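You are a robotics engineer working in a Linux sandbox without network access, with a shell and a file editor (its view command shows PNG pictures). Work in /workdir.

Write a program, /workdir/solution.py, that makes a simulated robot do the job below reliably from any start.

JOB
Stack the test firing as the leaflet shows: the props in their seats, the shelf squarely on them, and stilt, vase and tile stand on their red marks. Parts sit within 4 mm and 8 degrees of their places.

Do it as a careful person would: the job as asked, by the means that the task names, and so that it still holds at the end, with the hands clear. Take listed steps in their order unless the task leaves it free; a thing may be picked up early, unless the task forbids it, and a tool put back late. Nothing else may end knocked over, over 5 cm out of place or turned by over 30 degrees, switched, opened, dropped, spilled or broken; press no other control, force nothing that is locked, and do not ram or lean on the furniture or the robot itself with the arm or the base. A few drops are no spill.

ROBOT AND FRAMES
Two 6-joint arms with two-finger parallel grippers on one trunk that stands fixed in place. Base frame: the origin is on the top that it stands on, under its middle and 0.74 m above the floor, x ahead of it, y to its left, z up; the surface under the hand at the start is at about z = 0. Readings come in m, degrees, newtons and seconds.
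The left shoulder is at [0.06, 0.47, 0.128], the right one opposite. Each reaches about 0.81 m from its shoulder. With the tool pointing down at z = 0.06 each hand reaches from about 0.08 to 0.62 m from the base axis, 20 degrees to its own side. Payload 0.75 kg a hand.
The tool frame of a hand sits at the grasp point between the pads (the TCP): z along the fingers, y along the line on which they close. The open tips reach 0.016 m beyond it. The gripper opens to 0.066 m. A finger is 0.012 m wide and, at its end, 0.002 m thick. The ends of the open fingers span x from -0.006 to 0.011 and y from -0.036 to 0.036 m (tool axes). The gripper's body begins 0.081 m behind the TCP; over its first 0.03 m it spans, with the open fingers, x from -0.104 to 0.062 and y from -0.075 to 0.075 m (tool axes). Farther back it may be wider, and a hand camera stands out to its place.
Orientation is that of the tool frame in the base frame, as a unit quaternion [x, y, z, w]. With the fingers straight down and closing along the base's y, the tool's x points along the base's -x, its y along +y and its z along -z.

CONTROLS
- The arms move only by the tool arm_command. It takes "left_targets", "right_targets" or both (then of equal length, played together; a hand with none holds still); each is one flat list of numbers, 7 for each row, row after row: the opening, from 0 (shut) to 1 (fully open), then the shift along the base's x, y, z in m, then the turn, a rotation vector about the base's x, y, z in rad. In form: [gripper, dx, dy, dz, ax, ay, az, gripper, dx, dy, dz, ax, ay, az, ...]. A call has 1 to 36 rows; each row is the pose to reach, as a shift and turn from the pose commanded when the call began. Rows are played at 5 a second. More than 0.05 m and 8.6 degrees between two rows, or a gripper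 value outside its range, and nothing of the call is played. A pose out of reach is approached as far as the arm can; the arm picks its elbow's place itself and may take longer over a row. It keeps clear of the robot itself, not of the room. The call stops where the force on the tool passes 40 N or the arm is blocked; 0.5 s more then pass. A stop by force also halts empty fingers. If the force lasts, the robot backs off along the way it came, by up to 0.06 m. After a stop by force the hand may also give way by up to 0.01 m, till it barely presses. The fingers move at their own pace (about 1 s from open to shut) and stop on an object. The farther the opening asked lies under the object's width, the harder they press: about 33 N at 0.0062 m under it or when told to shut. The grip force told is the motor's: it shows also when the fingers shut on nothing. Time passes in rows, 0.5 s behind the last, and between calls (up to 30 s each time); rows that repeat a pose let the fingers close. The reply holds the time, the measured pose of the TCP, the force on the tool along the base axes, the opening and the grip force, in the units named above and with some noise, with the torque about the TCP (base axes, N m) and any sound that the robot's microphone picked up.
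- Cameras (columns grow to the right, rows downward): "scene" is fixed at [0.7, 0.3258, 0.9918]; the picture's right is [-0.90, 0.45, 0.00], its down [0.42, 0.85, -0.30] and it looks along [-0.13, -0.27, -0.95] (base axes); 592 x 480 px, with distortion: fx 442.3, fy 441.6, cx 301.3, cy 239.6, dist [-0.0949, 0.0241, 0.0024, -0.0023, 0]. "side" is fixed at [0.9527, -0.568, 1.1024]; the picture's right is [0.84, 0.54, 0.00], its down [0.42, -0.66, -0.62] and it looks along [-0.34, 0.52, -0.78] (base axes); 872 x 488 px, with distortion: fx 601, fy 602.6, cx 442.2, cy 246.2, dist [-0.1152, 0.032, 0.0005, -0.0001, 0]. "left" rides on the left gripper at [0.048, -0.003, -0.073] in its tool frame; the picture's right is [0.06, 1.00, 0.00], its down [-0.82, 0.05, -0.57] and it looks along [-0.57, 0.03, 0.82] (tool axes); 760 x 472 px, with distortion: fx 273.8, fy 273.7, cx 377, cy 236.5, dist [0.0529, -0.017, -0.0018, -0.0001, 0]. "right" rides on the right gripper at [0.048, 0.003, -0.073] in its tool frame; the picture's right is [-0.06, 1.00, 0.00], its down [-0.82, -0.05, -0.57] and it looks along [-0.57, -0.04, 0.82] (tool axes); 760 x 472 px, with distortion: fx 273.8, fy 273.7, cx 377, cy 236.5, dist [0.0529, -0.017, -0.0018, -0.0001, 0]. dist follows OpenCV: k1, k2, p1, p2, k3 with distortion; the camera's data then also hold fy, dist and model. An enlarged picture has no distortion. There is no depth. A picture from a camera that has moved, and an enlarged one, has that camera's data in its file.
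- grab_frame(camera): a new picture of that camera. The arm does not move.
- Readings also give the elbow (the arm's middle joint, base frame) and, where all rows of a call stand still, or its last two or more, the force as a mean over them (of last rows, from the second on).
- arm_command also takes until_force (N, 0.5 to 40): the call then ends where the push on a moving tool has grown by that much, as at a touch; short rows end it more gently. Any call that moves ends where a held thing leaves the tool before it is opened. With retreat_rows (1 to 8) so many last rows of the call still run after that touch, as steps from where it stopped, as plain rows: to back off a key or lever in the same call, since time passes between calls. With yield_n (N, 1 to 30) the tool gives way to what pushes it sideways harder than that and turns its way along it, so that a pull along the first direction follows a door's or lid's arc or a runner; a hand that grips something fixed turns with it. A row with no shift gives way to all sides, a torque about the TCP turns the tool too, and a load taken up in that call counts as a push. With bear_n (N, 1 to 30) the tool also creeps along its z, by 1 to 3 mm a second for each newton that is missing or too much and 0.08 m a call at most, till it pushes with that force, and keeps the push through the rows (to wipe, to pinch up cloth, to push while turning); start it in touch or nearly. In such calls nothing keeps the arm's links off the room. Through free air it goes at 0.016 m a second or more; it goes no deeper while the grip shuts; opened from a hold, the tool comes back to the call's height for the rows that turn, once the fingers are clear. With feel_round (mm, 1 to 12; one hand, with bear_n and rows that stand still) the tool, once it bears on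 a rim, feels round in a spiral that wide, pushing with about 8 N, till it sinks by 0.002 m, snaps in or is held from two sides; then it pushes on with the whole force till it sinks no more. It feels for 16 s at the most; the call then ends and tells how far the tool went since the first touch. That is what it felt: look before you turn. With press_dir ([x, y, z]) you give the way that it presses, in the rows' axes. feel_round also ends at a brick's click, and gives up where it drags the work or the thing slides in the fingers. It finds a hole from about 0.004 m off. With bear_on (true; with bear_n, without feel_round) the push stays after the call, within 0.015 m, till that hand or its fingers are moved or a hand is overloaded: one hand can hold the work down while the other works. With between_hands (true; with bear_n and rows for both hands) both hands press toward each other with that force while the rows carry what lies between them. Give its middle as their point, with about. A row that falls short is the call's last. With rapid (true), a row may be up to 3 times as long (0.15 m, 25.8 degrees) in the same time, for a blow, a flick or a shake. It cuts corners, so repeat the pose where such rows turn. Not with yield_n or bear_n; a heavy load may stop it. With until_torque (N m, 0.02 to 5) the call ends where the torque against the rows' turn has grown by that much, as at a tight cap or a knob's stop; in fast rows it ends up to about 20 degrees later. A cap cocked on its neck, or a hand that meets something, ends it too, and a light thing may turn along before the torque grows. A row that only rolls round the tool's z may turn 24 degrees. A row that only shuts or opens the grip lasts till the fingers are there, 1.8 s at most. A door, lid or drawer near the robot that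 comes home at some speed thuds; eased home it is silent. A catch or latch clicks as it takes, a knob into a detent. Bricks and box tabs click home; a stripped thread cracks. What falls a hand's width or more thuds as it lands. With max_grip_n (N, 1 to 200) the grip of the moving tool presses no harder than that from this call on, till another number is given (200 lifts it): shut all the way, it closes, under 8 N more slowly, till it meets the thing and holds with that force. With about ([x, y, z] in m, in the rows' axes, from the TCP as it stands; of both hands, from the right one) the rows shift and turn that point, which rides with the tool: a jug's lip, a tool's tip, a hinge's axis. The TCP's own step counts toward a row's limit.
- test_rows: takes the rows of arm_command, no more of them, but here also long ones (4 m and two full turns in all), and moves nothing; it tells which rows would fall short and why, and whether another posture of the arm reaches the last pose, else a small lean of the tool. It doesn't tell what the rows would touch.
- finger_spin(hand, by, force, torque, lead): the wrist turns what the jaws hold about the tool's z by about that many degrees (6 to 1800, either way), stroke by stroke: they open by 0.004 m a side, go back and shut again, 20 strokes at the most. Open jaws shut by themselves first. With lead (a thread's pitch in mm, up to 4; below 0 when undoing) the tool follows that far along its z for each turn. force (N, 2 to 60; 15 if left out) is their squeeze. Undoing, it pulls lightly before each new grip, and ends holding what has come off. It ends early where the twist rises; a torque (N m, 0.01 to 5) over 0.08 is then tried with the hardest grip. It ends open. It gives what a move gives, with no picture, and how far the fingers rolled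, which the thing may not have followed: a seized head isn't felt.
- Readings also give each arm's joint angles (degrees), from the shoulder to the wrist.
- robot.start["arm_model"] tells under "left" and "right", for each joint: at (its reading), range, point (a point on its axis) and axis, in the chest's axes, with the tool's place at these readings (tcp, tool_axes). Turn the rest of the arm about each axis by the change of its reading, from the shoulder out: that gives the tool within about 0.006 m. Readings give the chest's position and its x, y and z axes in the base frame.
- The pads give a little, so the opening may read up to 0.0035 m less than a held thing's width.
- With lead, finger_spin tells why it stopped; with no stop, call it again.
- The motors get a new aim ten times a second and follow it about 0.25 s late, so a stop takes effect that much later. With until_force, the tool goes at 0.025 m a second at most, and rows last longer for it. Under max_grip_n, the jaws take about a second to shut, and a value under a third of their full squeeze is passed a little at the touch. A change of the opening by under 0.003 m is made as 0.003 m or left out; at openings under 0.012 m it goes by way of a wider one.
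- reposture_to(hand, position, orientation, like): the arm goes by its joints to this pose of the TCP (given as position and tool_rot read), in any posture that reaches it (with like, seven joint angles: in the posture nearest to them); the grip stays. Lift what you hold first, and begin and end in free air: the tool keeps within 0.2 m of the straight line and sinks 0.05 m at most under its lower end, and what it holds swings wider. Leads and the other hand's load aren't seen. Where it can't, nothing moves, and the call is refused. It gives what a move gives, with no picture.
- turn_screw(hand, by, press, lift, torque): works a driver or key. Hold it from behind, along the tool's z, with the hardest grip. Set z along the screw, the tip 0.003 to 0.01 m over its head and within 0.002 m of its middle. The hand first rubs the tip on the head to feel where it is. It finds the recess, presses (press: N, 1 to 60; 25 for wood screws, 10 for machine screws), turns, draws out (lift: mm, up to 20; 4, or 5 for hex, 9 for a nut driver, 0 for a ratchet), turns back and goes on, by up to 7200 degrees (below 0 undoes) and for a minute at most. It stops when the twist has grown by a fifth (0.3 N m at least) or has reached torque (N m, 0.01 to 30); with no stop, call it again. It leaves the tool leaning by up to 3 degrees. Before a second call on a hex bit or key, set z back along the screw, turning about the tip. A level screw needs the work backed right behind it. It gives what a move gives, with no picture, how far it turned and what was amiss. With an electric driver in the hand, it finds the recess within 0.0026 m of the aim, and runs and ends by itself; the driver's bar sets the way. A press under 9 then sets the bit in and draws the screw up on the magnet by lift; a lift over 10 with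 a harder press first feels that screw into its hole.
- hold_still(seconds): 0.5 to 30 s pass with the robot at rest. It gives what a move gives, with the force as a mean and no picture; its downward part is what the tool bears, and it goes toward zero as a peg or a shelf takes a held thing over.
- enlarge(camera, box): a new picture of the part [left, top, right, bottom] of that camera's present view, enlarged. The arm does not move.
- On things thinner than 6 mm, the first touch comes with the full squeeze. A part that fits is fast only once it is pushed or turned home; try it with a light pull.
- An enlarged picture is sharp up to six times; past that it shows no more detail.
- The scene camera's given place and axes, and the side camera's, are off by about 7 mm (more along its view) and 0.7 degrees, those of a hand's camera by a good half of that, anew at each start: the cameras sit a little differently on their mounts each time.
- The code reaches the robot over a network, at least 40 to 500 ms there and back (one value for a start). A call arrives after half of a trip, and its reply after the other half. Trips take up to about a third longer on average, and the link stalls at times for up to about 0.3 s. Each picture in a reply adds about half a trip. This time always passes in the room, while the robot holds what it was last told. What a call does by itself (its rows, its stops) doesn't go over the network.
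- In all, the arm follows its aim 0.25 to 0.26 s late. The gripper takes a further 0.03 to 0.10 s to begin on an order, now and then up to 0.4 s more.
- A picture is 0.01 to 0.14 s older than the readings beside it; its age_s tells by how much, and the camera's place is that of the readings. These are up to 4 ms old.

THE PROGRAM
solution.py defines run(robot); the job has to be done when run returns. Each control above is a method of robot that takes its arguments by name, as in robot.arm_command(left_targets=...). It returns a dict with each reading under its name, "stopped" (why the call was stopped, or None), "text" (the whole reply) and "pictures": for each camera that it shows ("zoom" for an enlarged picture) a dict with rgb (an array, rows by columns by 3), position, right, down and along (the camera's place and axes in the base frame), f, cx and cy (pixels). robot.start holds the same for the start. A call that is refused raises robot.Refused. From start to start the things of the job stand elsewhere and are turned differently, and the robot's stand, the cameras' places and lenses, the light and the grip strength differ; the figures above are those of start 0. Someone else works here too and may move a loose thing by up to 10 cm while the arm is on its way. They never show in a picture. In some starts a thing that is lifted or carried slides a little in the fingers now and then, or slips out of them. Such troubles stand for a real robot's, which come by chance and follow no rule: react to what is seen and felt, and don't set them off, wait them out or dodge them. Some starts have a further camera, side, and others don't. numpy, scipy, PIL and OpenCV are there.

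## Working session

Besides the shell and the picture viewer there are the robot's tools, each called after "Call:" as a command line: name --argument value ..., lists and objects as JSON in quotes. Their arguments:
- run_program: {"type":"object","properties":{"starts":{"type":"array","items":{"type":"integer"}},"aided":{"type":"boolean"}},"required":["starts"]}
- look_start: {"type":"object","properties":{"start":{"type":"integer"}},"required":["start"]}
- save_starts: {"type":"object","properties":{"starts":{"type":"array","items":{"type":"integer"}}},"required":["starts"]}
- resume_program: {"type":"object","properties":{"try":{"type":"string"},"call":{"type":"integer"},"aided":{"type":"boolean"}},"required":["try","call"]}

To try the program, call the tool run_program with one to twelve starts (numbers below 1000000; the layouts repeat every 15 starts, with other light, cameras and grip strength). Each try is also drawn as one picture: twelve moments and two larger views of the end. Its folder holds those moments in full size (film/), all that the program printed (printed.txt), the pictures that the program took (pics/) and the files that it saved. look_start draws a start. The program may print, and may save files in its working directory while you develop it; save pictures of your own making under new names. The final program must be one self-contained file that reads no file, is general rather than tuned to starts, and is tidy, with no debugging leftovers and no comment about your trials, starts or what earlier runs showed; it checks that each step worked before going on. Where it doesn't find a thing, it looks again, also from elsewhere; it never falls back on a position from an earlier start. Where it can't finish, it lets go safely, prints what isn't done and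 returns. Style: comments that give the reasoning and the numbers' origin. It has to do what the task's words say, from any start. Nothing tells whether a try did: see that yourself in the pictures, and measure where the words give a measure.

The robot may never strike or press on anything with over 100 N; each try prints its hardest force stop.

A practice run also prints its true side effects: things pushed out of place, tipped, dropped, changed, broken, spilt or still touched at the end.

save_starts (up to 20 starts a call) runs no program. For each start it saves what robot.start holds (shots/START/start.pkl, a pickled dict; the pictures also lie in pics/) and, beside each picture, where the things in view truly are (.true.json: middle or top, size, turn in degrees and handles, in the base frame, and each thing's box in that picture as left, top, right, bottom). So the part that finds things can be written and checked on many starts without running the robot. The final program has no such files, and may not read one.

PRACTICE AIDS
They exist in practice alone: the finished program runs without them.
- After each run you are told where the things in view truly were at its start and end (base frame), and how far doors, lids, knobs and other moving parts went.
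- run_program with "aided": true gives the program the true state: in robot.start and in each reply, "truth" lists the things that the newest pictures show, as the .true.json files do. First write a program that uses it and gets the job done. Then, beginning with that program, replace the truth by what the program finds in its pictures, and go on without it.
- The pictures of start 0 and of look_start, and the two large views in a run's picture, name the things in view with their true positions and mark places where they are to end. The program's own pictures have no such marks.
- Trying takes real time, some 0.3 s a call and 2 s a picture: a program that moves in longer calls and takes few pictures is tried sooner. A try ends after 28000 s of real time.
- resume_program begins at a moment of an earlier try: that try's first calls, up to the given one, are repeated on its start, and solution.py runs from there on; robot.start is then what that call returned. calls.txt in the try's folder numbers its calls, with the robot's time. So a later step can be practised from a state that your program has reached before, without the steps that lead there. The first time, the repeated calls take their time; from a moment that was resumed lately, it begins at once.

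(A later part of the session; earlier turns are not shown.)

```bash
cd /workdir; cat src/d_arm.py src/e_hand.py
```

```text
# ---------------------------------------------------------------------------
# The arms. Link sizes and ranges are those of robot.start["arm_model"].
# ---------------------------------------------------------------------------
UPPER_ARM, FOREARM, HAND_LENGTH = np.hypot(0.3, 0.06), 0.3, 0.1998
ELBOW_BEND = np.arctan2(0.06, 0.3)
FULL_REACH = UPPER_ARM + FOREARM
FULL_OPENING = 66 * MM
# Elbow and wrist keep 16 and 18 degrees off their straight postures, where the robot
# would not take an aim as given. Plans stay in these limits, and moves within 6 degrees.
JOINT_LOW = np.array([-170, -100, 27.3, -130, 18, -168]) * DEG
JOINT_HIGH = np.array([170, 68, 170, 130, 122, 168]) * DEG
# Half the width of each joint's friction band, measured by slow reversals.
FRICTION = np.array([0.32, 0.68, 0.43, 0.09, 0.07, 0.23]) * DEG
# How far a joint ends from where this model expects it.
SCATTER = np.array([0.1, 0.15, 0.2, 0.15, 0.2, 0.17]) * DEG
# Sag of each joint for a metre of level lever to the elbow, wrist and hand.
SAG = np.array([[0, 0, 0], [0.8, 0.6, 1.0], [0, 0.6, 1.0],
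                [0, 0, 5], [0, 0, 4], [0, 0, 0]]) * DEG
HAND_WEIGHT_AT = np.array([-0.015, 0, -0.1])


class Arm:
    """Moves one arm so that its readings, not its aims, follow a path."""

    def __init__(self, robot, name):
        self.robot, self.name = robot, name
        self.side = 1 if name == "right" else -1
        self.shoulder = np.add(robot.start["chest position"],
                               robot.start["arm_model"][name]["point"][1])
        self.read(robot.start)
        self.opening = 1.0
        # For each joint: the sag beyond the model, and the friction band.
        self.give = np.c_[np.zeros(6), FRICTION]
        self.give_cov = np.array([np.diag([(0.2 * DEG) ** 2, (0.15 * f) ** 2]) for f in FRICTION])
        self.aimed = self.forward(self.resting_aim(self.q))

    def frames(self, q):
        """The tool's pose, and each joint's place and axis."""
        waist = rot_z(self.side * q[0])
        fore = waist @ rot_y(q[1] + q[2])
        rolled = fore @ rot_z(self.side * q[3])
        R = rolled @ rot_y(q[4]) @ rot_z(self.side * q[5])
        elbow = self.shoulder + UPPER_ARM * waist @ rot_y(q[1] + ELBOW_BEND)[:, 2]
        wrist = elbow + FOREARM * fore[:, 2]
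        places = np.array([self.shoulder, self.shoulder, elbow, wrist, wrist, wrist])
        axes = np.array([self.side * UP, waist[:, 1], waist[:, 1],
                         self.side * fore[:, 2], rolled[:, 1], self.side * R[:, 2]])
        return pose(wrist + HAND_LENGTH * R[:, 2], R), places, axes

    def forward(self, q):
        return self.frames(q)[0]

    def to_wrist(self, T):
        return T[:3, 3] - HAND_LENGTH * T[:3, 2] - self.shoulder

    def inverse(self, T):
        """The joints, elbow up, that come nearest to a pose."""
        x, y, z = self.to_wrist(T)
        span = min(np.sqrt(x * x + y * y + z * z), FULL_REACH - 1e-6)
        lift = np.arccos((UPPER_ARM ** 2 + span ** 2 - FOREARM ** 2) / (2 * UPPER_ARM * span))
        fold = np.arccos((span ** 2 - UPPER_ARM ** 2 - FOREARM ** 2) / (2 * UPPER_ARM * FOREARM))
        waist, upper = np.arctan2(y, x), np.arctan2(np.hypot(x, y), z) - lift
        M = (rot_z(waist) @ rot_y(upper + fold)).T @ T[:3, :3]
        return np.array([self.side * waist, upper - ELBOW_BEND, fold + ELBOW_BEND,
                         self.side * np.arctan2(M[1, 2], M[0, 2]), np.arccos(M[2, 2]),
                         self.side * np.arctan2(M[2, 1], -M[2, 0])])

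    def read(self, reply):
        R = Rotation.from_quat(reply[self.name + "_tool_rot"]).as_matrix()
        self.told = pose(reply[self.name + "_position"], R)
        self.width = reply[self.name + "_grip_width"]

    @property
    def q(self):
        return self.inverse(self.told)

    def sag(self, q):
        T, places, axes = self.frames(q)
        weights = np.array([places[2], places[3], apply(T, HAND_WEIGHT_AT)])
        moments = np.cross(weights - places[:, None], -UP)
        return ((moments * axes[:, None]).sum(2) * SAG).sum(1)

    def resting_aim(self, q):
        """The aim that holds the joints at q with no strain on their friction."""
        return q - self.sag(q) - self.give[:, 0]

    def play(self, aims):
        """Send tool poses as rows: 36 a call, each under 50 mm and 8.6 degrees."""
        steps = [(a, step_between(a, b)) for a, b in zip([self.aimed, *aims], aims)]
        aims = [nudged(a, step * (k + 1) / n) for a, step in steps
                for n in [int(max(norm(step[:3]) / (48 * MM), norm(step[3:]) / (8.4 * DEG))) + 1]
                for k in range(n)]
        for first in range(0, len(aims), 36):
            batch = aims[first:first + 36]
            rows = [[self.opening, *step_between(self.aimed, T)] for T in batch]
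            try:
                reply = self.robot.arm_command(**{self.name + "_targets": np.ravel(rows).tolist()})
            except self.robot.Refused as refusal:
                raise Trouble(f"the {self.name} arm refused a move: {refusal}") from refusal
            self.read(reply)
            self.aimed = batch[-1]
            if reply["stopped"]:
                self.settle_aim()
                raise Trouble(f"the {self.name} arm stopped: {reply['stopped']}")

    def follow(self, legs, free=True):
        """Follow legs of joint readings, one a row. `free` says that nothing is touched.

        A joint moves only once its aim leads by the friction band. Two more rows
        at the end let it catch up.
        """
        ends = np.array([leg[-1] for leg in legs])
        if np.maximum(JOINT_LOW - ends, ends - JOINT_HIGH).max() > 6 * DEG:
            raise Trouble(f"the {self.name} arm cannot reach so far")
        start, aims = self.q, []
        travel = np.abs(legs[-1][-1] - start).max()
        for leg in legs:
            lead, start = np.clip((leg[-1] - start) / SCATTER, -1, 1), leg[-1]
            aims += [self.forward(self.resting_aim(q) + lead * self.give[:, 1]) for q in leg]
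        self.play(aims + [aims[-1]] * 2)
        if norm(self.told[:3, 3] - self.forward(start)[:3, 3]) > 18 * MM:
            self.settle_aim()
            raise Trouble(f"something held the {self.name} arm back")
        # The miss at the end tells sag and friction, by a Kalman step for each joint.
        # One of over three deviations is more likely a touch, and counts as three.
        miss = self.q - start
        self.give_cov[:, 0, 0] += (0.04 * DEG + 0.003 * travel) ** 2
        for j in np.flatnonzero((np.abs(lead) > 0.9) & free):
            row = np.array([1, -lead[j]])
            spread = np.sqrt(row @ self.give_cov[j] @ row + SCATTER[j] ** 2)
            gain = self.give_cov[j] @ row / spread ** 2
            self.give[j] += gain * np.clip(miss[j], -3 * spread, 3 * spread)
            self.give_cov[j] -= np.outer(gain, row @ self.give_cov[j])

    def press(self, by):
        """Lower the aim from where it is, so that the joints keep their strain."""
        self.play([shifted(self.aimed, -by * UP)] * 3)

    def sink_till_touch(self):
        """Go straight down till the tool trails by more than friction accounts for."""
        top = self.told[2, 3]
        for drop in np.arange(4, 200, 4) * MM:
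            self.press(4 * MM)
            if drop - (top - self.told[2, 3]) > 14 * MM:
                return

    def set_fingers(self, width):
        """Open or shut to a width; five rows are the second that this takes."""
        self.opening = float(np.clip(width / FULL_OPENING, 0, 1))
        self.play([self.aimed] * 5)

    def settle_aim(self):
        """Make the aim known exactly, where the arm is: rows only tell its change."""
        self.aimed = self.forward(self.resting_aim(self.q))
        self.give_cov[:, 0, 0] += (0.2 * DEG) ** 2
        try:
            self.read(self.robot.reposture_to(
                hand=self.name, position=self.aimed[:3, 3].tolist(),
                orientation=Rotation.from_matrix(self.aimed[:3, :3]).as_quat().tolist()))
        except self.robot.Refused:
            self.give_cov[:, 0, 0] += (1 * DEG) ** 2


def eased(count):
    """Fractions of a move, row by row, that start and end gently."""
    return (1 - np.cos(np.pi * np.arange(1, count + 1) / count)) / 2


def hand_axes(heading, tilt):
    """Fingers closing level, tilted from straight down to point along heading."""
    return rot_z(heading) @ rot_y(np.pi - tilt)


# ---------------------------------------------------------------------------
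# A hand: an arm that knows, from its camera, where its fingers truly are.
# ---------------------------------------------------------------------------
# The readings' error is modelled as an offset in each joint, a slack in each
# that is forgotten as the posture changes, and a shift of the arm's base against
# the frame in which the scene camera placed the things.
OFFSET_DOUBT = np.array([2, 2, 2, 3, 3, 3]) * DEG
SLACK_DOUBT, SLACK_MEMORY, SLACK_FLOOR = 0.35 * DEG, 60 * DEG, 0.06 * DEG
BASE_DOUBT = np.array([15, 15, 3]) * MM
FIRST_DOUBT = np.diag(np.r_[OFFSET_DOUBT, [SLACK_DOUBT] * 6, BASE_DOUBT] ** 2)
# Balls round the gripper's body (x, y, z, radius in tool axes): the fingers'
# rail, the block behind it, the camera and the wrist.
BODY = np.array([(0, y, -88, 22) for y in range(-60, 61, 20)]
                + [(-90, 0, -84, 26), (-65, 0, -88, 26), (-40, 0, -100, 26)]
                + [(48, 0, -80, 16), (48, 0, -97, 16)]
                + [(0, 0, z, 38) for z in range(-120, -211, -30)]) * MM
# The links are bars of some 22 mm radius; the rest is for the doubt in their places.
LINK_RADIUS = 27 * MM
# The gaps kept on the way by the fingers and by the arm, and what will do at need.
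# The first allows for a load that has slid down.
ROOMS = np.array([(22, 15), (15, 15), (15, 8), (12, 2), (6, 0), (3, 0), (0, 0)]) * MM
# Someone may move a part unseen, so the fingers travel above the tallest one:
# the vase on the board, 82 mm high.
SAFE_HEIGHT = 95 * MM
ROW_SHIFT, ROW_TURN = 30 * MM, 8 * DEG  # the most for a row, under the limits
# How far a gripped thing may be from where it was. If it slides, it stays in the
# plane of the pads, so that doubt is in tool axes.
IN_HAND = doubt(0.5, 0.5, 0.6, 0.6)
SLID = np.diag([4 * MM, 0.2 * MM, 4 * MM, 0.2 * DEG, 8 * DEG, 0.2 * DEG]) ** 2
PAD = np.array([3, 0, 11]) * MM  # the middle of the fingertips' pads, in tool axes


def size_of(step):
    """A step as one length. Height matters less, and a turn acts over 35 mm."""
    return max(norm(step[:2]), abs(step[2]) / 2, 35 * MM * norm(step[3:]))


class Hand(Arm):
    def __init__(self, robot, name, bench):
        super().__init__(robot, name)
        self.bench, self.held = bench, None
        # The held thing's pose in tool axes: as last seen, and as it was gripped.
        self.grasp = self.gripped = None
        self.grip_share = 0.0  # how well it matched then; a slide shows as a drop
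        self.failures = collections.Counter()  # of each grip
        self.mount = inv(self.told) @ Picture(robot.start["pictures"][name]).told
        self.mount_share = 0.0
        self.error, self.error_cov = np.zeros(15), FIRST_DOUBT.copy()
        # Parked ahead of its shoulder and a little outward, it hides nothing.
        self.home = self.inverse(pose(self.shoulder + (0.25, -0.08 * self.side, 0.11),
                                      hand_axes(0, 0)))

    def true_frames(self, q):
        T, places, axes = self.frames(q + self.error[:6] + self.error[6:12])
        return shifted(T, self.error[12:]), places + self.error[12:], axes

    @property
    def tool(self):
        return self.true_frames(self.q)[0]

    def joints_for(self, T):
        return self.inverse(shifted(T, -self.error[12:])) - self.error[:6] - self.error[6:12]

    def span(self, T):
        return norm(self.to_wrist(T) - self.error[12:])

    def fingers(self, tool):
        return [Thing("finger", tool @ pose((0, side * self.width / 2, 0)), None, shape, True)
                for side, shape in FINGERS.items()]

    def hold(self, thing):
        """Take note that the thing rides with the hand from now on; None ends that."""
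        if self.held:
            self.held.rides = False
        self.held = thing
        if thing:
            thing.rides, thing.doubt = True, IN_HAND
            self.grasp = self.gripped = inv(self.tool) @ thing.T
            self.grip_share = thing.share
        # A change of load bends the arm anew.
        self.give_cov[:, 0, 0] += (0.25 * DEG) ** 2
        self.error_cov[6:12, 6:12] += np.eye(6) * (0.15 * DEG) ** 2

    def follow(self, legs, free=True):
        before = self.q
        try:
            super().follow(legs, free)
        finally:
            kept = np.exp(-norm(self.q - before) / SLACK_MEMORY)
            scale = np.r_[np.ones(6), np.full(6, kept), np.ones(3)]
            self.error *= scale
            self.error_cov *= np.outer(scale, scale)
            self.error_cov[6:12, 6:12] += np.eye(6) * (
                (1 - kept ** 2) * SLACK_DOUBT ** 2 + SLACK_FLOOR ** 2)
            if self.held:
                self.held.T = self.tool @ self.grasp

    # -- Looking ------------------------------------------------------------
    def find_mount(self):
        """Find the camera's true place on the hand, from the open fingertips."""
        zoom = self.robot.enlarge(camera=self.name, box=[230, 130, 530, 316])
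        picture, fingers = Picture(zoom["pictures"]["zoom"]), self.fingers(pose())
        for finger in fingers:
            finger.rides = False
        view = View(picture, self.mount, doubt(4, 4, 0.4, 0.4))
        fits = [Fit([view], fingers, fingers, (50, 35, 25) + FAR[:-2],
                    np.r_[aside, 0, 0, 0, 0])
                for aside in [(0, 0), *circle(5 * MM, n=4)]]
        fit = max(fits, key=matched)
        if fit.share > max(self.mount_share, POOR_MATCH):
            self.mount, self.mount_share = fit.camera, fit.share

    def look(self, sought=None, from_above=False):
        """Take a picture, and correct the hand's pose and the things' by it.

        The held thing and the sought one are also looked for farther off. The
        hand's camera tells distances poorly, which a view from above makes up for.
        """
        picture = Picture(self.robot.grab_frame(camera=self.name)["pictures"][self.name])
        tool, places, axes = self.true_frames(self.q)
        camera = tool @ self.mount
        J = np.c_[np.cross(axes, camera[:3, 3] - places), axes].T
        J = np.c_[J, J, np.eye(6, 3)]
        view = View(picture, camera, J @ self.error_cov @ J.T)
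        # Setting out from the pose as gripped keeps one wrong fit from lasting.
        if self.held:
            self.held.T = tool @ self.gripped
        things, watched = self.bench.things + self.fingers(tool), self.bench.watched

        def fitted(views, reaches, first):
            fit = Fit(views, things, watched, reaches, first, NEAR[2] if views[1:] else NEAR[0])
            if not (self.held and self.seek_slide(fit)):
                return fit
            self.held.T = camera @ inv(fit.camera) @ fit.seen[self.held].T
            return Fit(views, things, watched, NEAR, step_between(camera, fit.camera), NEAR[2])

        found = best_camera(view, things, watched)
        if found.share < GOOD_MATCH:
            # An earlier picture may have misled the hand, which then is too sure of itself.
            wider = self.error_cov + FIRST_DOUBT / 4
            anew = best_camera(view._replace(cov=J @ wider @ J.T), things, watched)
            if anew.share > found.share + 0.08:
                self.error_cov, view, found = wider, anew.views[0], anew
        fit = fitted([view], NEAR, step_between(camera, found.camera))
        if fit.share < POOR_MATCH:
            raise Trouble(f"the {self.name} camera does not show what was expected")
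        if from_above:
            above = self.bench.close_view(self.held.middle)._replace(balls=self.balls(self.q))
            both = fitted([view, above], FAR[1:], step_between(camera, fit.camera))
            points, share = both.match(self.held, 1)
            if points >= 20 and share >= CLEAR_MATCH and both.share > fit.share - 0.1:
                fit = both
        gain = self.error_cov @ J.T @ np.linalg.inv(view.cov)
        self.error += gain @ step_between(camera, fit.camera)
        self.error_cov -= gain @ (view.cov - fit.camera_cov) @ gain.T
        if sought and fit.seen[sought].share < GOOD_MATCH:
            aside = [np.r_[way, 0, 0, 0, 0] for way in [(0, 0), *circle(5 * MM, n=4)]]
            fit.seek(sought, aside, 16 * sought.doubt)
        for thing in watched:
            twin = fit.seen[thing]
            thing.points, thing.share = twin.points, twin.share
            if thing.in_sight and not self.bench.covered(thing):
                thing.T = twin.T
        if self.held:
            if self.held.in_sight:
                self.grasp = self.mount @ inv(fit.camera) @ self.held.T
            self.held.T = self.tool @ self.grasp
        return fit

    def seek_slide(self, fit):
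        """Try the held thing's last pose, and new ones if it matches far worse than it did."""
        held, tool = self.held, fit.camera @ inv(self.mount)
        before, axes = fit.seen[held], block_diag(tool[:3, :3], tool[:3, :3])
        spread, last = axes @ SLID @ axes.T, step_between(before.T, tool @ self.grasp)

        def poor():
            points, share = fit.match(held, -1)
            return (fit.seen[held].share < max(self.grip_share - 0.15, CLEAR_MATCH)
                    or points >= 20 and share < CLEAR_MATCH)

        if size_of(last) > 1.5 * MM:
            fit.seek(held, [last], spread, 0.02, NEAR)
        if poor():  # its weight may draw it down till the pads are at its very top
            drops = np.outer(np.arange(3, 22, 3) * MM, np.r_[-UP, 0, 0, 0])
            fit.seek(held, drops, spread, reaches=NEAR)
        if poor():
            lever = fit.seen[held].p - apply(tool, PAD)
            steps = [np.r_[np.cross(swing, lever), swing]
                     for swing in np.outer([0, -8 * DEG, 8 * DEG], tool[:3, 1])]
            steps += [axes @ (x, 0, z, 0, 0, 0) for x, z in circle(5 * MM, n=4)]
            fit.seek(held, steps, spread)
        return fit.seen[held] is not before

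    # -- Moving -------------------------------------------------------------
    def balls(self, q):
        """Balls (x, y, z, radius) that cover the arm, but for its fingers."""
        T, (shoulder, _, elbow, wrist, _, _), axes = self.true_frames(q)
        # The upper arm runs straight for most of its length, then bends to the elbow.
        bar = turn(-ELBOW_BEND * axes[1]) @ (elbow - shoulder)
        links = np.r_[np.linspace(shoulder, shoulder + bar, 24), np.linspace(elbow, wrist, 16)]
        return np.c_[np.r_[apply(T, BODY[:, :3]), links],
                     np.r_[BODY[:, 3], np.full(len(links), LINK_RADIUS)]]

    def gaps(self, q, width, things, load=None):
        """The least gaps to the things: of the fingers with a (shape, grasp) load,
        and of the rest of the arm."""
        fine = [shape.skin + (0, side * width / 2, 0) for side, shape in FINGERS.items()]
        fine = np.vstack(fine + ([apply(load[1], load[0].skin)] if load else []))
        balls = self.balls(q)
        return np.array([clearance(apply(self.true_frames(q)[0], fine), 0, things),
                         clearance(balls[:, :3], balls[:, 3], things)])

    def slide(self, T, pace=8 * MM, free=True):
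        """Go straight to a pose nearby. Four rows or more end truest."""
        start, step = self.tool, step_between(self.tool, T)
        count = max(int(1.6 * max(norm(step[:3]) / pace, norm(step[3:]) / (3 * DEG))) + 2, 4)
        self.follow([[self.joints_for(nudged(start, step * f)) for f in eased(count)]], free)

    def raised(self, q, lift):
        """The joints that hold the tool higher up, drawn in where the reach ends."""
        T = shifted(self.true_frames(q)[0], lift * UP)
        way = self.to_wrist(T)
        level = np.sqrt(max(max(self.span(self.true_frames(q)[0]), 0.58) ** 2 - way[2] ** 2, 0.04))
        T = shifted(T, way * (1, 1, 0) * min(level / norm(way[:2]) - 1, 0))
        return np.clip(self.joints_for(T), np.minimum(JOINT_LOW, q), np.maximum(JOINT_HIGH, q))

    def leg(self, a, b):
        """Rows of joint readings from a to b."""
        poses = [self.forward(q) for q in np.linspace(a, b, 7)]
        steps = np.array([step_between(*pair) for pair in zip(poses, poses[1:])])
        rows = 6 * max(norm(steps[:, :3]).max() / ROW_SHIFT, norm(steps[:, 3:]).max() / ROW_TURN)
        return [a + (b - a) * f for f in eased(int(1.7 * rows) + 2)] if rows > 0.03 else [b]

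    def safe_lift(self, q):
        """How far the hand has to rise from a posture to pass over the board's parts."""
        points = np.r_[[(0, 0, 16 * MM)], BODY[:, :3]]
        if self.held:
            points = np.r_[points, apply(self.grasp, self.held.shape.points)]
        return max(SAFE_HEIGHT - apply(self.true_frames(q)[0], points)[:, 2].min(), 0)

    def ways(self, q):
        """Postures to pass on the way to q: at a safe height, at others, then detours."""
        safe = np.array([self.safe_lift(self.q), self.safe_lift(q)])
        lifts = np.array(list(itertools.product([0, 30, 60, 100, 150], repeat=2))) * MM
        for first, last in [safe, *sorted(lifts, key=lambda pair: np.maximum(
                pair - safe, 5 * (safe - pair)).sum())]:
            yield [self.raised(self.q, first), self.raised(q, last)]
        chance = np.random.default_rng(0)
        for _ in range(40):
            a, b = (self.raised(end, chance.uniform(0, 80 * MM)) for end in (self.q, q))
            via = self.raised(a + (b - a) * chance.uniform(0, 1, 6), chance.uniform(0, 120 * MM))
            yield [a, via, b]

    def travel(self, q):
        """Go to a posture by the first way that keeps clear of everything."""
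        things = [thing for thing in self.bench.things if thing is not self.held]
        load = self.held and (self.held.shape, self.grasp)
        ends = [(self.forward(end)[:3, 3], self.gaps(end, self.width, things, load))
                for end in (self.q, q)]

        def clear(row, room):
            # Near its ends, a way cannot have much more room than they have.
            near = [gaps - 2 * MM + 0.15 * norm(self.forward(row)[:3, 3] - p) for p, gaps in ends]
            return (self.gaps(row, self.width, things, load) >= np.min([room, *near], 0)).all()

        for room, way in itertools.product(ROOMS, self.ways(q)):
            pairs = list(zip([self.q, *way], [*way, q]))
            if all(clear(row, room) for a, b in pairs
                   for row in np.linspace(a, b, 2 * len(self.leg(a, b)))):
                legs = [self.leg(a, b) for a, b in pairs if norm(b - a) > 1e-3]
                return self.follow(legs or [[q]])
        raise Trouble(f"the {self.name} arm finds no clear way")

    def close_in(self, T, within, point=pose(), pace=8 * MM):
        """Slide to a pose, again and again till a point of the tool is near enough.

        Every move ends some 0.7 mm off at random, which the readings show.
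        """
        for _ in range(5):
            if size_of(step_between(self.tool @ point, T @ point)) < within:
                return
            self.slide(T, pace)


def best_camera(view, things, watched):
    """Fit the camera to the standing things: from its expected pose, then from likely others.

    Where the pose is in doubt by millimetres, some edges may match their neighbours'.
    So the search then goes on till nearly all of them match.
    """
    standing = [thing for thing in watched if not thing.rides]
    enough = SURE_MATCH + 0.05 if np.trace(view.cov[:3, :3]) > (10 * MM) ** 2 else GOOD_MATCH
    fit = Fit([view], things, standing, NEAR, loose_within=0)
    chance = np.random.default_rng(0)
    for count in (1, 12, 40):
        if fit.share >= enough:
            break
        guesses = [view.camera] + [nudged(view.camera, step) for step in
                                   chance.multivariate_normal(np.zeros(6), view.cov, count - 1)]
        found = [(score, swung(view.picture, guess, shift)) for guess in guesses
                 for score, shift in Edges(view, guess, things, standing, 12)
                 .best_shifts(guess, 90, 3)]
        found.sort(key=lambda pair: -pair[0])
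        fits = [Fit([view], things, standing, FAR, step_between(view.camera, first), 0)
                for _, first in found[:4]]
        fit = max([fit, *fits], key=matched)
    return fit
```

```bash
cd /workdir; cat src/f_plan.py; cat dev/t56.py dev/sum.py dev/trace.py
```

```text
# ---------------------------------------------------------------------------
# Planning: which hand takes a part, and how, so that both ends of its trip are
# within reach and leave room for the hand.
# ---------------------------------------------------------------------------
STAND_OFF = 35 * MM  # from here on the fingers go straight in, steered by the camera
HOVER = 22 * MM  # and from this height a part goes straight down
LONGEST_SPAN = FULL_REACH - 11 * MM  # leaves the elbow some 20 degrees of bend
AMPLE_GAPS = np.array([8, 14]) * MM  # for the fingers, and for the arm that no camera sees
EASY_TRIP, HARD_TRIP = 4.0, 8.0  # costs with room and reach to spare, and with little of them
# For each part: the point between the pads (mm), the hand's headings (degrees)
# and the part's width there. Props and tiles hang from above their middles; the
# shelf is taken by the bar between its two finger holes, higher up if it lies on a top.
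GRIPS = {
    "stilt": [((0, 0, 8), range(0, 120, 15), 42)],
    "bowl": [((0, 0, 25), [0], 57)],
    "prop": [((0, 0, 44), [0], 25)],
    "shelf": [((0, 0, z), [0, 180], 24) for z in (6, 8)],
    "vase": [((0, 0, 21), [0], 52.6)],
    "stand": [((0, y, 11), [90], 25.8) for y in (-24, -12, 0, 12, 24)],
    **dict.fromkeys(SLOTS, [((0, y, 37), [90], 7) for y in (-4, 0, 4)] + [((0, 0, 38), [0], 26)]),
}
# More holds for fallen parts, with the fingertips short of the top under them: the point,
# the turn from a grip along the part's y, and the width. A flat tile is taken by its sides
# or its ends, and the stand by one end, on which it is then set to be turned further.
NIPS = {
    "stand": [((0, -20, 9), (90, 0, 0), 18), ((0, -20, 6), (0, 0, 90), 25.8)],
    **dict.fromkeys(SLOTS, [((x, 0, z), (roll, 0, 0), width) for x in (-5, 5)
                            for z, roll, width in ((38, 0, 26), (25, 90, 50))]),
}
Grip = collections.namedtuple("Grip", "key T width opening cost")
Trip = collections.namedtuple("Trip", "cost thing hand grip take put")
cheapest = operator.itemgetter(0)  # plans and options begin with their cost


def grips_on(thing):
    """A steep hand sees its target from above, and a grip over the middle of a part is
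    not twisted by its weight. The fingers open with millimetres to spare, with few only
    in a tight place. A fallen part may be taken from any side."""
    holds = [(point, rot_z(heading * DEG), width)
             for point, headings, width in GRIPS[thing.name] for heading in headings]
    tilts, steepest, spares = range(-30, 91, 10), 0, (18, 8)
    if thing.fallen:
        tilts, steepest, spares = range(-165, 181, 15), 75, (12, 6)
        holds += [(point, turn(np.array(spin) * DEG), width)
                  for point, spin, width in NIPS.get(thing.name, [])]
    for (k, (point, R, width)), tilt, spare in itertools.product(enumerate(holds), tilts, spares):
        R = R @ hand_axes(0, tilt * DEG)
        cost = ((abs(tilt) - steepest) / 45) ** 2 + (point[1] / 25) ** 2 + 4 * (spare < 10)
        if thing.name == "prop":  # leaning back, the camera gets over it and loses its foot
            cost += np.clip(-10 - tilt, 0, 20) / 15
        yield Grip((thing.name, k, tilt), pose(np.array(point) * MM - R @ PAD, R),
                   width * MM, min((width + spare) * MM, FULL_OPENING), cost)


def alike_turns(shape):
    """The turns about the vertical that leave a shape as it was."""
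    return [pose(R=rot_z(a)) for a in np.arange(0, 2 * np.pi - 1e-6, shape.period or 10 * DEG)]


def backed(tool, by):
    return tool @ pose((0, 0, -by))


def strain(hand, tools):
    """What the poses cost the arm: infinite out of its reach, high near its limits."""
    span = max(hand.span(T) for T in tools)
    if span > LONGEST_SPAN:
        return np.inf
    joints = np.array([hand.joints_for(T) for T in tools])
    spare = min((joints - JOINT_LOW).min(), (JOINT_HIGH - joints).min())
    if spare < 0:
        return np.inf
    return max(1 - (LONGEST_SPAN - span) / (25 * MM), 0) ** 2 + max(1 - spare / (10 * DEG), 0) ** 2


def best_turn(hand, thing, at, grip, others):
    """(cost, turn) of the best way to hold a thing that stands at a pose."""
    there = thing.moved_to(at)
    options = []
    for spin in alike_turns(thing.shape):
        tool = at @ spin @ grip.T
        tools = [tool, backed(tool, STAND_OFF), shifted(tool, HOVER * UP)]
        # The fingers have to close level, which is not a given on a part that lies.
        if abs(tool[2, 1]) < np.sin(12 * DEG) and tool[2, 2] < np.sin(5 * DEG):
            options.append((strain(hand, tools) + 3 * abs(tool[2, 1]), spin, tools))
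    best = (np.inf, None)
    for cost, spin, tools in sorted(options, key=cheapest):
        if cost >= best[0]:
            break
        joints = [hand.joints_for(T) for T in tools]
        gaps = np.min([hand.gaps(q, grip.opening, others) for q in joints], 0)
        if min(*gaps, *hand.gaps(joints[0], grip.opening, [there])) > 1 * MM:
            sight = np.linspace((tools[0] @ hand.mount)[:3, 3], at[:3, 3] + 12 * MM * UP, 12)
            hidden = clearance(sight[:-3], 0, others, 8 * MM) < 8 * MM
            cost += 3 * (np.maximum(1 - gaps / AMPLE_GAPS, 0) ** 2).sum() + 2 * hidden
            best = min(best, (cost, spin), key=cheapest)
    return best


def best_trip(hands, thing, start, goal, others):
    """The cheapest way for one hand to carry a thing from start to goal, if any."""
    best = Trip(np.inf, *[None] * 5)
    for grip in sorted(grips_on(thing.moved_to(start)), key=lambda grip: grip.cost):
        for hand in hands:
            cost, spins = grip.cost + 0.5 * hand.failures[grip.key] ** 2, []
            for at in (goal, start):
                if cost < best.cost:
                    more, spin = best_turn(hand, thing, at, grip, others)
                    cost += more
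                    spins.append(spin)
            if cost < best.cost:
                best = Trip(cost, thing, hand, grip, *spins[::-1])
    return best


def free_spots(reach, tops, others):
    """Poses on the tops that leave room round a thing of some reach, and miss the seats."""
    foot = at_height(circle(reach + 15 * MM, n=12), 4 * MM)
    spots = []
    for top in tops:
        half = top.shape.high[:2] - reach - 10 * MM
        for xy in itertools.product(*(np.arange(-h, h, 15 * MM) for h in half)):
            T = top.T @ pose((*xy, TOPS[top.name] * MM))
            to_seat = norm(np.array(SEATS)[:, :2] * MM - xy).min() if top.name == "slab" else np.inf
            if (to_seat > reach + 20 * MM and clearance(apply(T, foot), 0, others) > 0
                    and clearance(apply(T, [(0, 0, reach + 21 * MM)]), reach, others) > 20 * MM):
                spots.append(T)
    return spots


def best_relay(hands, thing, spots, goal, others):
    """(cost, first trip, spot) for putting a thing down, and taking it on to a goal, if any.

    Spots between the arms come first, as both can reach them; then those near the thing.
    """
    def farthest(spot):
        return max(norm(spot[:2, 3] - hand.shoulder[:2]) for hand in hands)

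    best = (np.inf, None, None)
    if not best_trip(hands, thing, thing.T, thing.T, others).hand:
        return best
    for order in (farthest, lambda spot: norm(spot[:3, 3] - thing.p)):
        for spot in sorted(spots, key=order)[:24:1 + 2 * (len(spots) > 8)]:
            first = best_trip(hands, thing, thing.T, spot, others)
            cost = first.cost
            if cost < best[0] and goal is not None:
                cost += best_trip(hands, thing, spot, goal, others).cost
            best = min(best, (cost, first, spot), key=cheapest)
        if best[0] < EASY_TRIP:
            break
    return best


def lookout(hand, point, things):
    """A posture with room all round that looks at a point, the picture's width along y."""
    x, y, _ = point - hand.shoulder
    for back, tilt in itertools.product((0.22, 0.26, 0.3), (20, 30, 10, 40, 0, -10)):
        lean = turn(np.array([y, -x, 0]) / np.hypot(x, y) * tilt * DEG)
        tool = backed(pose(point, lean @ hand_axes(0, 0)), back)
        q = hand.joints_for(tool)
        if strain(hand, [tool]) == 0 and hand.gaps(q, FULL_OPENING, things).min() > 29 * MM:
            return q
    return None


# first survey of many runs: what is missing, and the time
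exec(open('/workdir/dev/ld.py').read()); exec(open('/workdir/dev/emu.py').read())
for run in sys.argv[1:]:
    S=pickle.load(open(f'/workdir/runs/{run}/scenes.pkl','rb')); e=Emu(S[0]); b=Bench(e); t0=time.process_time()
    b.survey(); print(run,b.missing,[t.name for t in b.things if not t.upright and t.name!='leaflet'],'%.0fs'%(time.process_time()-t0),flush=True)
# summary of runs: true end errors (from the last survey's truth where aided), troubles, tries
import sys,re,glob,pickle,numpy as np
for d in sorted(sum((glob.glob(f'/workdir/runs/{a}*') for a in sys.argv[1:]),[]),key=lambda s:(s[:17],int(s.split('start')[1]))):
    try: T=open(d+'/trace.txt').read()
    except: continue
    parts=re.split(r'(?=CARRY )',T)[1:]; out=[]
    for p in parts:
        m=re.match(r'CARRY (\w+)(?: tile)? (\w)\w+ cost \S+ tilt (\S+)',p); put=p.split(' PUT')[1] if ' PUT' in p else ''
        out.append(f"{m[1][:5]}{m[2].upper()}{m[3]}:{len(re.findall('look#',put))}"+('v' if ' 2V' in put else '')+('!' if 'TROUBLE' in p else '')+('D' if 'DG' in p else ''))
    print(d.split('/')[-1],' '.join(out))
    for l in re.findall(r'(?:TROUBLE|STOPPED|TRUE-MOVE).*',T): print('    ',l[:150])
# development only: tracing
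import traceback,zlib,sys
AIDED=[0]; LOG=[]; OUT=open('trace.txt','w')
def say(*a): print(*a,file=OUT,flush=True)
def _pack(p): return {**p,'rgb':cv2.imencode('.jpg',p['rgb'][...,::-1],[1,93])[1]}
class Spy:
    def __init__(s,r): s.r=r; s.start=r.start; s.Refused=r.Refused; s.last=r.start; s.n=0; s.t=0; s.truth=None; s.pics={}
    def watch(s):
        old=s.__dict__.setdefault('old',{})
        for n in {t['name'] for t in s.truth}:
            now=[t for t in s.truth if t['name']==n]; seen=old.setdefault(n,[])
            for t in now:
                c=np.array(t['centre'])
                if not seen or min(norm(c-x) for x in seen)>0.003:
                    if s.t>20 and not (FOCUS[0] and FOCUS[0].rides and NAMES[n]==FOCUS[0].name.split()[-1]): say(f"  TRUE-MOVE {n} {c} yaw {t['yaw']} tilt {t['tilt']} t {s.t:.0f}")
                    seen.append(c)
    def __getattr__(s,k):
        f=getattr(s.r,k)
        def g(**kw):
            s.last=f(**kw); s.n+=1; s.t=s.last.get('time',s.t)
            s.pics.update(s.last.get('pictures') or {})
            if 'left_wrist_force' in s.last: s.read=s.last
            if s.last.get('truth'): s.truth=truth_list(s.last); s.watch()
            if s.last.get('stopped'): say('STOPPED',s.last['text'][:300])
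            return s.last
        return g
def true_of(h,thing):
    spy=h.robot; s=[t for t in truth_list(spy.start) if t['name']=='kiln floor slab'][0]
    T=pose((*s['centre'][:2],0.012))@inv(h.bench.named('slab')[0].T)@thing.T; m=apply(T,thing.shape.middle)
    ts=[t for t in spy.truth or [] if NAMES[t['name']]==thing.name.split()[-1]]
    if not ts: return ''
    t=min(ts,key=lambda t:norm(t['centre']-m))
    return f"e {((m-t['centre'])/MM).round(1)} {wrap(yaw_of(T)-(t['yaw']-90)*DEG,thing.shape.period or 1e-9)/DEG:.1f} tl {t.get('tilt')}"
GOAL=[None]
def extra(h):
    if not (h.held and GOAL[0]): return ''
    b=[t for t in h.bench.named('shelf','stand','stilt') if not t.rides and norm(t.p-GOAL[0]()[:3,3])<0.06]
    return f"off {(step_between(GOAL[0](),h.held.T)/U).round(1)}"+(f" B {true_of(h,max(b,key=lambda t:t.p[2]))}" if b else '')
_look=Hand.look
def look(h,*a,**k):
    st=dict(n=h.robot.n+1,hand=h.name,error=h.error.copy(),cov=h.error_cov.copy(),q=h.q.copy(),width=h.width,mount=h.mount,sought=h.bench.things.index(a[0]) if a else None,grasp=h.grasp,gs=h.grip_share,gripped=h.gripped,things=[(t.name,t.T.copy(),t.doubt,t.rides) for t in h.bench.things])
    before=h.tool; g0=h.grasp; t0=time.process_time(); fit=None
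    try:
        fit=_look(h,*a,**k); return fit
    finally:
        st['pic']=_pack(h.robot.pics[h.name]); st['above']=_pack(h.robot.pics['zoom']) if k.get('from_above') else None; st['scam']=h.bench.camera; st['truth']=h.robot.truth; LOG.append(st)
        f=h.held or FOCUS[0]
        say(f"  look#{len(LOG)-1} t{h.robot.t:.0f} {h.name[0]} sh {fit.share if fit else 0:.2f}{' 2V %d %.2f'%fit.match(h.held,1) if fit and len(fit.views)>1 else ' 1V' if k.get('from_above') else ''} corr {step_between(before,h.tool)/U} cpu {time.process_time()-t0:.1f}",
            f"| {f.name} {f.points} {f.share:.2f} {true_of(h,f) if AIDED[0] else ''}" if f else '', extra(h) if AIDED[0] else '', f"DG {(step_between(g0,h.grasp)/U).round(1)}" if h.held and size_of(step_between(g0,h.grasp))>1.2*MM else '',
            'LOW '+' '.join(f'{t.name}:{t.points}:{t.share:.2f}' for t in low) if (low:=[t for t in h.bench.watched if t.points>=20 and t.share<0.45 and t.name!='leaflet' and not h.bench.covered(t)]) else '')
Hand.look=look; FOCUS=[None]
def traced(cls,name,text):
    f=getattr(cls,name)
    def g(s,*a,**k):
        pre=text(s,*a,**k)
        if isinstance(pre,str): say(pre)
        r=f(s,*a,**k)
        if callable(pre): say(pre())
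        return r
    setattr(cls,name,g)
def force(h): return np.array(h.robot.read[h.name+'_wrist_force'])
traced(Hand,'slide',lambda h,T,*a,**k:(lambda d=step_between(h.tool,T)/U,g=h.grasp if h.held else pose():f"  slide {d[:3].round(1)} miss {(step_between(T@g,h.tool@g)/U).round(1)} Fz {force(h)[2]}"))
traced(Hand,'travel',lambda h,q,*a,**k:(lambda:f"  travel {h.name} {q/DEG} miss {step_between(h.forward(q),h.told)/U} w {h.width/MM:.1f} F {force(h)}"))
traced(Hand,'set_fingers',lambda h,w:(lambda T=h.told:f"  fingers {w/MM:.0f} -> {h.width/MM:.1f} moved {step_between(T,h.told)/U} F {force(h)}"))
def _c(c,*a,**k):
    GOAL[0]=None; trip=c.trip; thing=FOCUS[0]=trip.thing; r=c.hand.robot
    return f"CARRY {thing.name} {trip.hand.name} cost {trip.cost:.1f} tilt {trip.grip.key[2]} w {trip.grip.width/MM:.0f} call {r.n} t {r.t:.0f}"
traced(Carry,'run',_c)
traced(Hand,'find_mount',lambda h:(lambda:f'  mount {h.name} {h.mount_share:.2f}'))
traced(Arm,'press',lambda h,by:(lambda z=h.told[2,3]:f'  press {(h.told[2,3]-z)/MM:.1f} Fz {force(h)[2]}'))
traced(Carry,'put',lambda c,goal,*a,**k:GOAL.__setitem__(0,goal) or f' PUT call {c.hand.robot.n}')
SC=[]
def _s(b):
    rec=dict(things=[(t.name,t.T.copy()) for t in b.things],camera=b.camera); t0=time.process_time()
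    def after():
        rec.update(pic=_pack(b.robot.pics['scene']),zooms=[_pack(dict(rgb=v.picture.rgb,f=v.picture.f[0],cx=v.picture.centre[0],cy=v.picture.centre[1])) for _,v in b.zooms[:8]],truth=b.robot.truth,after=[(t.name,t.T.copy()) for t in b.things]); SC.append(rec)
        S=inv(b.named('slab')[0].T); old=rec['things']
        ch=[t for t in b.watched if not any(n==t.name and norm(T[:3,3]-t.p)<0.003 for n,T in old)]
        near=[t for t in b.named(*PARTS) if norm(apply(S,t.p)[:2])<0.1]
        return f"SURVEY#{len(SC)-1} cpu {time.process_time()-t0:.0f} z{len(b.zooms)} missing {b.missing} new {[t.name for t in ch] if len(old)>1 else ''} "+' '.join(f"{t.name[:5]}{(apply(S,t.p)[:2]/MM).round(1)}" for t in near)
    return after
traced(Bench,'survey',_s)
_T=Trouble.__init__
def _t(s,*a): _T(s,*a); say('TROUBLE',*a)
Trouble.__init__=_t
_run=run
def run(robot):
    AIDED[0]='truth' in robot.start; spy=Spy(robot); t0=time.time()
    try: _run(spy)
    except Exception: traceback.print_exc(limit=-4,file=sys.stdout)
    finally:
        pickle.dump(LOG,open('looks.pkl','wb')); pickle.dump(SC,open('scenes.pkl','wb')); print(f'looks {len(LOG)} real {time.time()-t0:.0f} cpu {time.process_time():.0f}')
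```

```bash
sleep 420; cat /tmp/r60a.txt /tmp/r60b.txt; ps aux | grep t60 | wc -l
```

```text
041_start11:2:14 green tile err 0.4 lean 2 ([0.382, -0.078, 0.051], 2, 90.0) cpu 108
041_start11:4:27 stand err 0.5 lean 40 ([0.473, -0.022, 0.043], 40, 83.0) cpu 127
041_start12:5:31 blue tile err 0.1 lean 108 ([0.395, -0.069, 0.025], 109, 68.0) cpu 120
041_start12:11:77 vase err 1.1 lean 100 ([0.445, -0.21, 0.034], 100, 79.0) cpu 8
041_start3:7:47 blue tile err 0.8 lean 90 ([0.409, -0.004, 0.046], 90, 168.0) cpu 124
041_start3:12:91 vase err 0.7 lean 124 ([0.372, -0.253, 0.032], 123, -141.0) cpu 66
041_start5:1:9 blue tile err 0.7 lean 89 ([0.391, -0.058, 0.025], 90, -104.0) cpu 12
041_start5:5:40 green tile err 0.7 lean 91 ([0.43, -0.073, 0.016], 90, 173.0) cpu 67
041_start5:13:65 vase err 0.6 lean 100 ([0.417, -0.205, 0.034], 100, -30.0) cpu 8
041_start9:2:14 green tile err 1.2 lean 90 ([0.378, -0.106, 0.03], 90, -70.0) cpu 125
3
```

```bash
sleep 330; cat /tmp/r60a.txt /tmp/r60b.txt; ps aux | grep t60 | wc -l; ls /workdir/runs | tail -40
```

```text
041_start11:2:14 green tile err 0.4 lean 2 ([0.382, -0.078, 0.051], 2, 90.0) cpu 108
041_start11:4:27 stand err 0.5 lean 40 ([0.473, -0.022, 0.043], 40, 83.0) cpu 127
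041_start12:5:31 blue tile err 0.1 lean 108 ([0.395, -0.069, 0.025], 109, 68.0) cpu 120
041_start12:11:77 vase err 1.1 lean 100 ([0.445, -0.21, 0.034], 100, 79.0) cpu 8
041_start2:2:14 green tile NOT FOUND [([0.369, -0.06, 0.042], 0, 90.0), ([0.301, -0.111, 0.011], 73, -106.0)]
041_start2:7:44 green tile err 1.8 lean 90 ([0.403, -0.044, 0.016], 90, 38.0) cpu 14
041_start2:14:74 vase err 2.2 lean 101 ([0.346, -0.194, 0.034], 100, 140.0) cpu 48
041_start3:3:22 green tile err 0.8 lean 50 ([0.399, -0.035, 0.038], 49, 88.0) cpu 122
041_start3:7:47 blue tile err 0.8 lean 90 ([0.409, -0.004, 0.046], 90, 168.0) cpu 124
041_start3:12:91 vase err 0.7 lean 124 ([0.372, -0.253, 0.032], 123, -141.0) cpu 66
041_start5:1:9 blue tile err 0.7 lean 89 ([0.391, -0.058, 0.025], 90, -104.0) cpu 12
041_start5:5:40 green tile err 0.7 lean 91 ([0.43, -0.073, 0.016], 90, 173.0) cpu 67
041_start5:13:65 vase err 0.6 lean 100 ([0.417, -0.205, 0.034], 100, -30.0) cpu 8
041_start9:2:14 green tile err 1.2 lean 90 ([0.378, -0.106, 0.03], 90, -70.0) cpu 125
041_start9:5:37 stand err 0.9 lean 29 ([0.466, -0.036, 0.038], 29, 90.0) cpu 148
041_start9:8:57 green tile NOT FOUND [([0.369, -0.06, 0.042], 0, 90.0), ([0.31, -0.105, 0.014], 115, 91.0)]
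041_start9:12:89 vase err 0.9 lean 100 ([0.425, -0.21, 0.034], 100, -56.0) cpu 49
1
037_start49
037_start51
037_start52
037_start53
037_start54
037_start56
037_start58
037_start59
038_start10
038_start2
038_start3
038_start5
038_start7
038_start9
039_start60
039_start61
039_start62
039_start63
039_start64
039_start65
039_start66
039_start67
039_start68
039_start70
039_start72
039_start74
040_start0
040_start1
040_start10
040_start11
040_start13
040_start4
040_start6
040_start8
041_start11
041_start12
041_start2
041_start3
041_start5
041_start9
```

```bash
cd /workdir; cat dev/t60.py; grep -n -E "SURVEY|TROUBLE|CARRY|DROP|CYCLE|RESULT" runs/041_start2/trace.txt | cut -c1-170 | head -20;  grep -n -E "SURVEY|TROUBLE|CARRY|DROP" runs/041_start9/trace.txt | cut -c1-170 | sed -n 12,34p; cat runs/041_start2/printed.txt runs/041_start9/printed.txt | cut -c1-200
```

```text
# RUN:survey:look - the two-view search, with every fit that it makes
exec(open('/workdir/dev/ld.py').read()); exec(open('/workdir/dev/emu.py').read()); ims=[]
for a in sys.argv[1:]:
    run,k,l=a.split(':'); rec=pickle.load(open(f'/workdir/runs/{run}/scenes.pkl','rb'))[int(k)]
    b=Bench(Emu(rec)); b.camera=rec['camera']; b.things=[Thing(n,T.copy(),STANDING if n in PARTS else None) for n,T in rec['things']]
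    b.whole=Picture(b.robot.pic); name=b.missing[0]; b.doubtful={name}; M=pose((0.435,0.09,0.012))@inv(b.named('slab')[0].T); t0=time.process_time()
    h,fit=replay(looks(run)[int(l)]); second=fit.view._replace(cov=doubt(0.7,0.7,0.05,0.05))
    tr=[(x['centre'],x['tilt'],x['yaw']) for x in rec['truth'] or [] if NAMES[x['name']]==name.split()[-1]]
    def show(t): return f"{t.points} {t.share:.2f} {apply(M,t.middle)*1000} lean {lean_of(t.T)/DEG:.0f} z {t.T[:3,2]} x {t.T[:3,0]}"
    if os.environ.get('V'):
        _b=b.best_of
        def bo(name,poses,*x,**k):
            poses=list(poses); r=sorted([(i,_b(name,[T],*x,**k)) for i,T in enumerate(poses)],key=lambda p:-p[1].share)
            for i,t in r[:3]:
                if t.share: print('    ',len(poses),i,show(t))
            return _b(name,poses,*x,**k)
        b.best_of=bo
    b.search(name,b.wide_view,second)
    for t in b.named(name)[-1:]:
        c=min(tr,key=lambda x:norm(x[0]-apply(M,t.middle)))
        print(a,name,'err %.1f'%(norm(c[0]-apply(M,t.middle))/MM),'lean %.0f'%(lean_of(t.T)/DEG),c,'cpu %.0f'%(time.process_time()-t0),flush=True)
        for v in (b.wide_view(t.middle),second):
            e=Edges(v,v.camera,b.things,[t]); e.search(v.camera,3); u,w=(v.picture.pixels(apply(inv(v.camera),t.middle))*3).astype(int)
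            ims.append(overlay(e,v.camera,3)[max(w-150,0):w+150,max(u-150,0):u+150])
    if not b.named(name): print(a,name,'NOT FOUND',tr)
if ims: sheet(ims,4,os.environ.get('OUT','/workdir/v/a.png'))
3:SURVEY#0 cpu 10 z10 missing [] new  
28:TROUBLE the blue tile is not where it was
32:SURVEY#1 cpu 1 z4 missing [] new [] 
37:RESULT blue tile True 0 [0, 0]
51:TROUBLE the left arm stopped: dev drop
52:DROPPED green tile row 7 z 0.101 [0.369, -0.06, 0.042] y90.0 t0 [0.301, -0.111, 0.011] y-106.0 t73
56:SURVEY#2 cpu 119 z31 missing [] new ['green tile'] 
61:CARRY green tile right cost 2.1 tilt 60 w 26 call 111 t 283
85:SURVEY#3 cpu 1 z4 missing [] new [] green[  3.9 -76. ]
86:CARRY green tile right cost 0.4 tilt -20 w 7 call 142 t 378
111:SURVEY#4 cpu 1 z4 missing [] new [] 
112:RESULT green tile True 2 [0, 0]
126:TROUBLE the left arm stopped: dev drop
127:DROPPED stand row 9 z 0.117 [0.452, -0.069, 0.021] y89.0 t0
131:SURVEY#5 cpu 2 z11 missing [] new ['stand'] 
136:RESULT stand True 0 [0]
145:TROUBLE the blue tile is not where it was
149:SURVEY#6 cpu 1 z4 missing [] new [] 
154:RESULT blue tile True 0 [0, 0]
166:TROUBLE the left arm stopped: dev drop
132:DROPPED stand row 11 z 0.124 [0.466, -0.036, 0.038] y90.0 t29
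136:SURVEY#5 cpu 145 z27 missing [] new ['stand'] 
141:CARRY stand right cost 0.2 tilt 0 w 26 call 240 t 587
177:SURVEY#6 cpu 1 z5 missing [] new [] 
191:TROUBLE the blue tile is not where it was
195:SURVEY#7 cpu 1 z5 missing [] new [] 
213:TROUBLE the left arm stopped: dev drop
214:DROPPED green tile row 5 z 0.099 [0.369, -0.06, 0.042] y90.0 t0 [0.31, -0.105, 0.014] y91.0 t115
218:SURVEY#8 cpu 108 z30 missing [] new ['green tile'] 
223:CARRY green tile right cost 2.0 tilt -105 w 26 call 370 t 921
248:SURVEY#9 cpu 1 z5 missing [] new [] 
249:CARRY green tile right cost 2.0 tilt 60 w 26 call 403 t 1015
281:SURVEY#10 cpu 1 z5 missing [] new [] green[  4.  -77.1]
282:CARRY green tile right cost 0.5 tilt 30 w 7 call 448 t 1113
307:SURVEY#11 cpu 1 z5 missing [] new [] 
321:TROUBLE the right arm stopped: dev drop
322:DROPPED vase row 12 z 0.113 [0.425, -0.21, 0.034] y-56.0 t100
326:SURVEY#12 cpu 6 z11 missing [] new ['vase', 'stand'] 
331:CARRY vase right cost 0.9 tilt 60 w 53 call 517 t 1250
352:TROUBLE the right arm stopped: stopped in row 7 (right hand): the held thing left the tool; the commanded pose is now the measured one
357:SURVEY#13 cpu 7 z11 missing [] new ['vase'] 
362:CARRY vase right cost 1.7 tilt 60 w 53 call 550 t 1351
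387:SURVEY#14 cpu 1 z4 missing [] new [] vase[-13.3 -62.7]
['blue tile True 0', 'green tile True 2', 'stand True 0', 'blue tile True 0', 'green tile False 6', 'vase True 4']
looks 134 real 3970 cpu 1781
['blue tile True 0', 'green tile True 2', 'stand True 1', 'blue tile True 0', 'green tile True 3', 'vase True 2']
looks 103 real 2795 cpu 919
```

```bash
cd /workdir; export OMP_NUM_THREADS=1; (V=1 OUT=/tmp/x.png python dev/t60.py 041_start2:2:14 > /tmp/a.txt 2>&1 &); V=1 OUT=/tmp/y.png python dev/t60.py 041_start9:8:57 > /tmp/b.txt 2>&1; sleep 15; cat /tmp/a.txt /tmp/b.txt; diff bak/src_039/g_scene.py src/g_scene.py
```

```text
     30 1 60 0.55 [ 302.19 -109.63    7.16] lean 75 z [ 0.92 -0.3   0.26] x [ 0.24 -0.09 -0.97]
     30 0 62 0.52 [ 302.36 -109.63    7.17] lean 73 z [ 0.91 -0.28  0.29] x [ 0.26 -0.12 -0.96]
     30 23 64 0.50 [ 302.33 -109.46   10.53] lean 68 z [ 0.89 -0.27  0.38] x [ 0.38 -0.06 -0.92]
041_start2:2:14 green tile NOT FOUND [([0.369, -0.06, 0.042], 0, 90.0), ([0.301, -0.111, 0.011], 73, -106.0)]
041_start9:8:57 green tile NOT FOUND [([0.369, -0.06, 0.042], 0, 90.0), ([0.31, -0.105, 0.014], 115, 91.0)]
9c9
< FOUND_LYING = doubt(8, 1, 6, 12)
---
> FOUND_LYING, ASKEW = doubt(8, 1, 6, 12), doubt(4, 4, 10, 10)
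53c53
<         self.dropped = set()  # the names of parts that have slipped out of a hand
---
>         self.doubtful = set()  # the names of parts that have slipped, or have misled a hand
147a148,149
>             if not part.upright:
>                 self.doubtful.add(part.name)
185c187
<         fit = max(fits, key=lambda fit: fit.share, default=None)
---
>         fit = max(fits, key=matched, default=None)
210c212
<         """What is taken off a part's match where it is sunk into a top, or would fall."""
---
>         """What is taken off a part's match where it is sunk into a thing, floats or would tip."""
214,220c216,224
<         sunk = max(-clearance(skin, 0, self.named(*TOPS)) - 1 * MM, 0)
<         touch = np.min([thing.distances(skin) for thing in self.things], 0) < 4 * MM
<         borne = ((skin[touch] - part.middle)[:, :2] @ circle(1, n=8).T > -3 * MM).any(0).all()
<         return sunk / (15 * MM) + 0.2 * (not (part.upright or borne))
< 
<     def best_of(self, name, poses, view_of, spread=None):
<         """The thing, fitted from the one of the poses that ends in the best match."""
---
>         gaps = np.min([thing.distances(skin) for thing in self.things], 0)
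>         off = max(abs(gaps.min()) - 1 * MM, 0)
>         feet = (skin[gaps < 4 * MM] - part.middle)[:, :2]
>         borne = (feet @ circle(1, n=8).T > -3 * MM).any(0).all()
>         return off / (15 * MM) + 0.2 * (not (part.upright or borne))
> 
>     def best_of(self, name, poses, view_of, spread=None, second=None):
>         """The thing, fitted from the one of the poses that ends in the best match.
>         A second view, if there is one, has to bear it out."""
232a237,243
>                 if name in PARTS and twin.fallen and twin.in_sight:
>                     twin = other_way_round(view, self.things, twin) or twin
>                 if second and twin.in_sight:
>                     twin.doubt = twin.doubt if guess.upright else ASKEW
>                     fit = Fit([view, second], self.things + [twin], [twin], FAR[1:])
>                     twin = fit.seen[twin]
>                     twin.share = fit.share_of_all
260c271
<                    [T @ lying(name) for T in turns if name in FALLEN]]
---
>                    [T @ way for T in turns for way in lying(name)]]
267c278
<     def search(self, name, view_of):
---
>     def search(self, name, view_of, second=None):
270c281
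<             best = max(best, self.best_of(name, poses, view_of), key=lambda part: part.share)
---
>             best = max(best, self.best_of(name, poses, view_of, second=second), key=matched)
273,275c284,286
<         if name in self.dropped and view_of == self.wide_view and best.share < PLAIN_MATCH:
<             askew = self.best_of(name, self.tumbled(name), view_of)
<             best = askew if askew.share > max(best.share, SURE_MATCH) else best
---
>         if name in self.doubtful and view_of == self.wide_view and best.share < PLAIN_MATCH:
>             askew = self.best_of(name, self.tumbled(name), view_of, second=second)
>             best = askew if askew.share > max(best.share, GOOD_MATCH) else best
```

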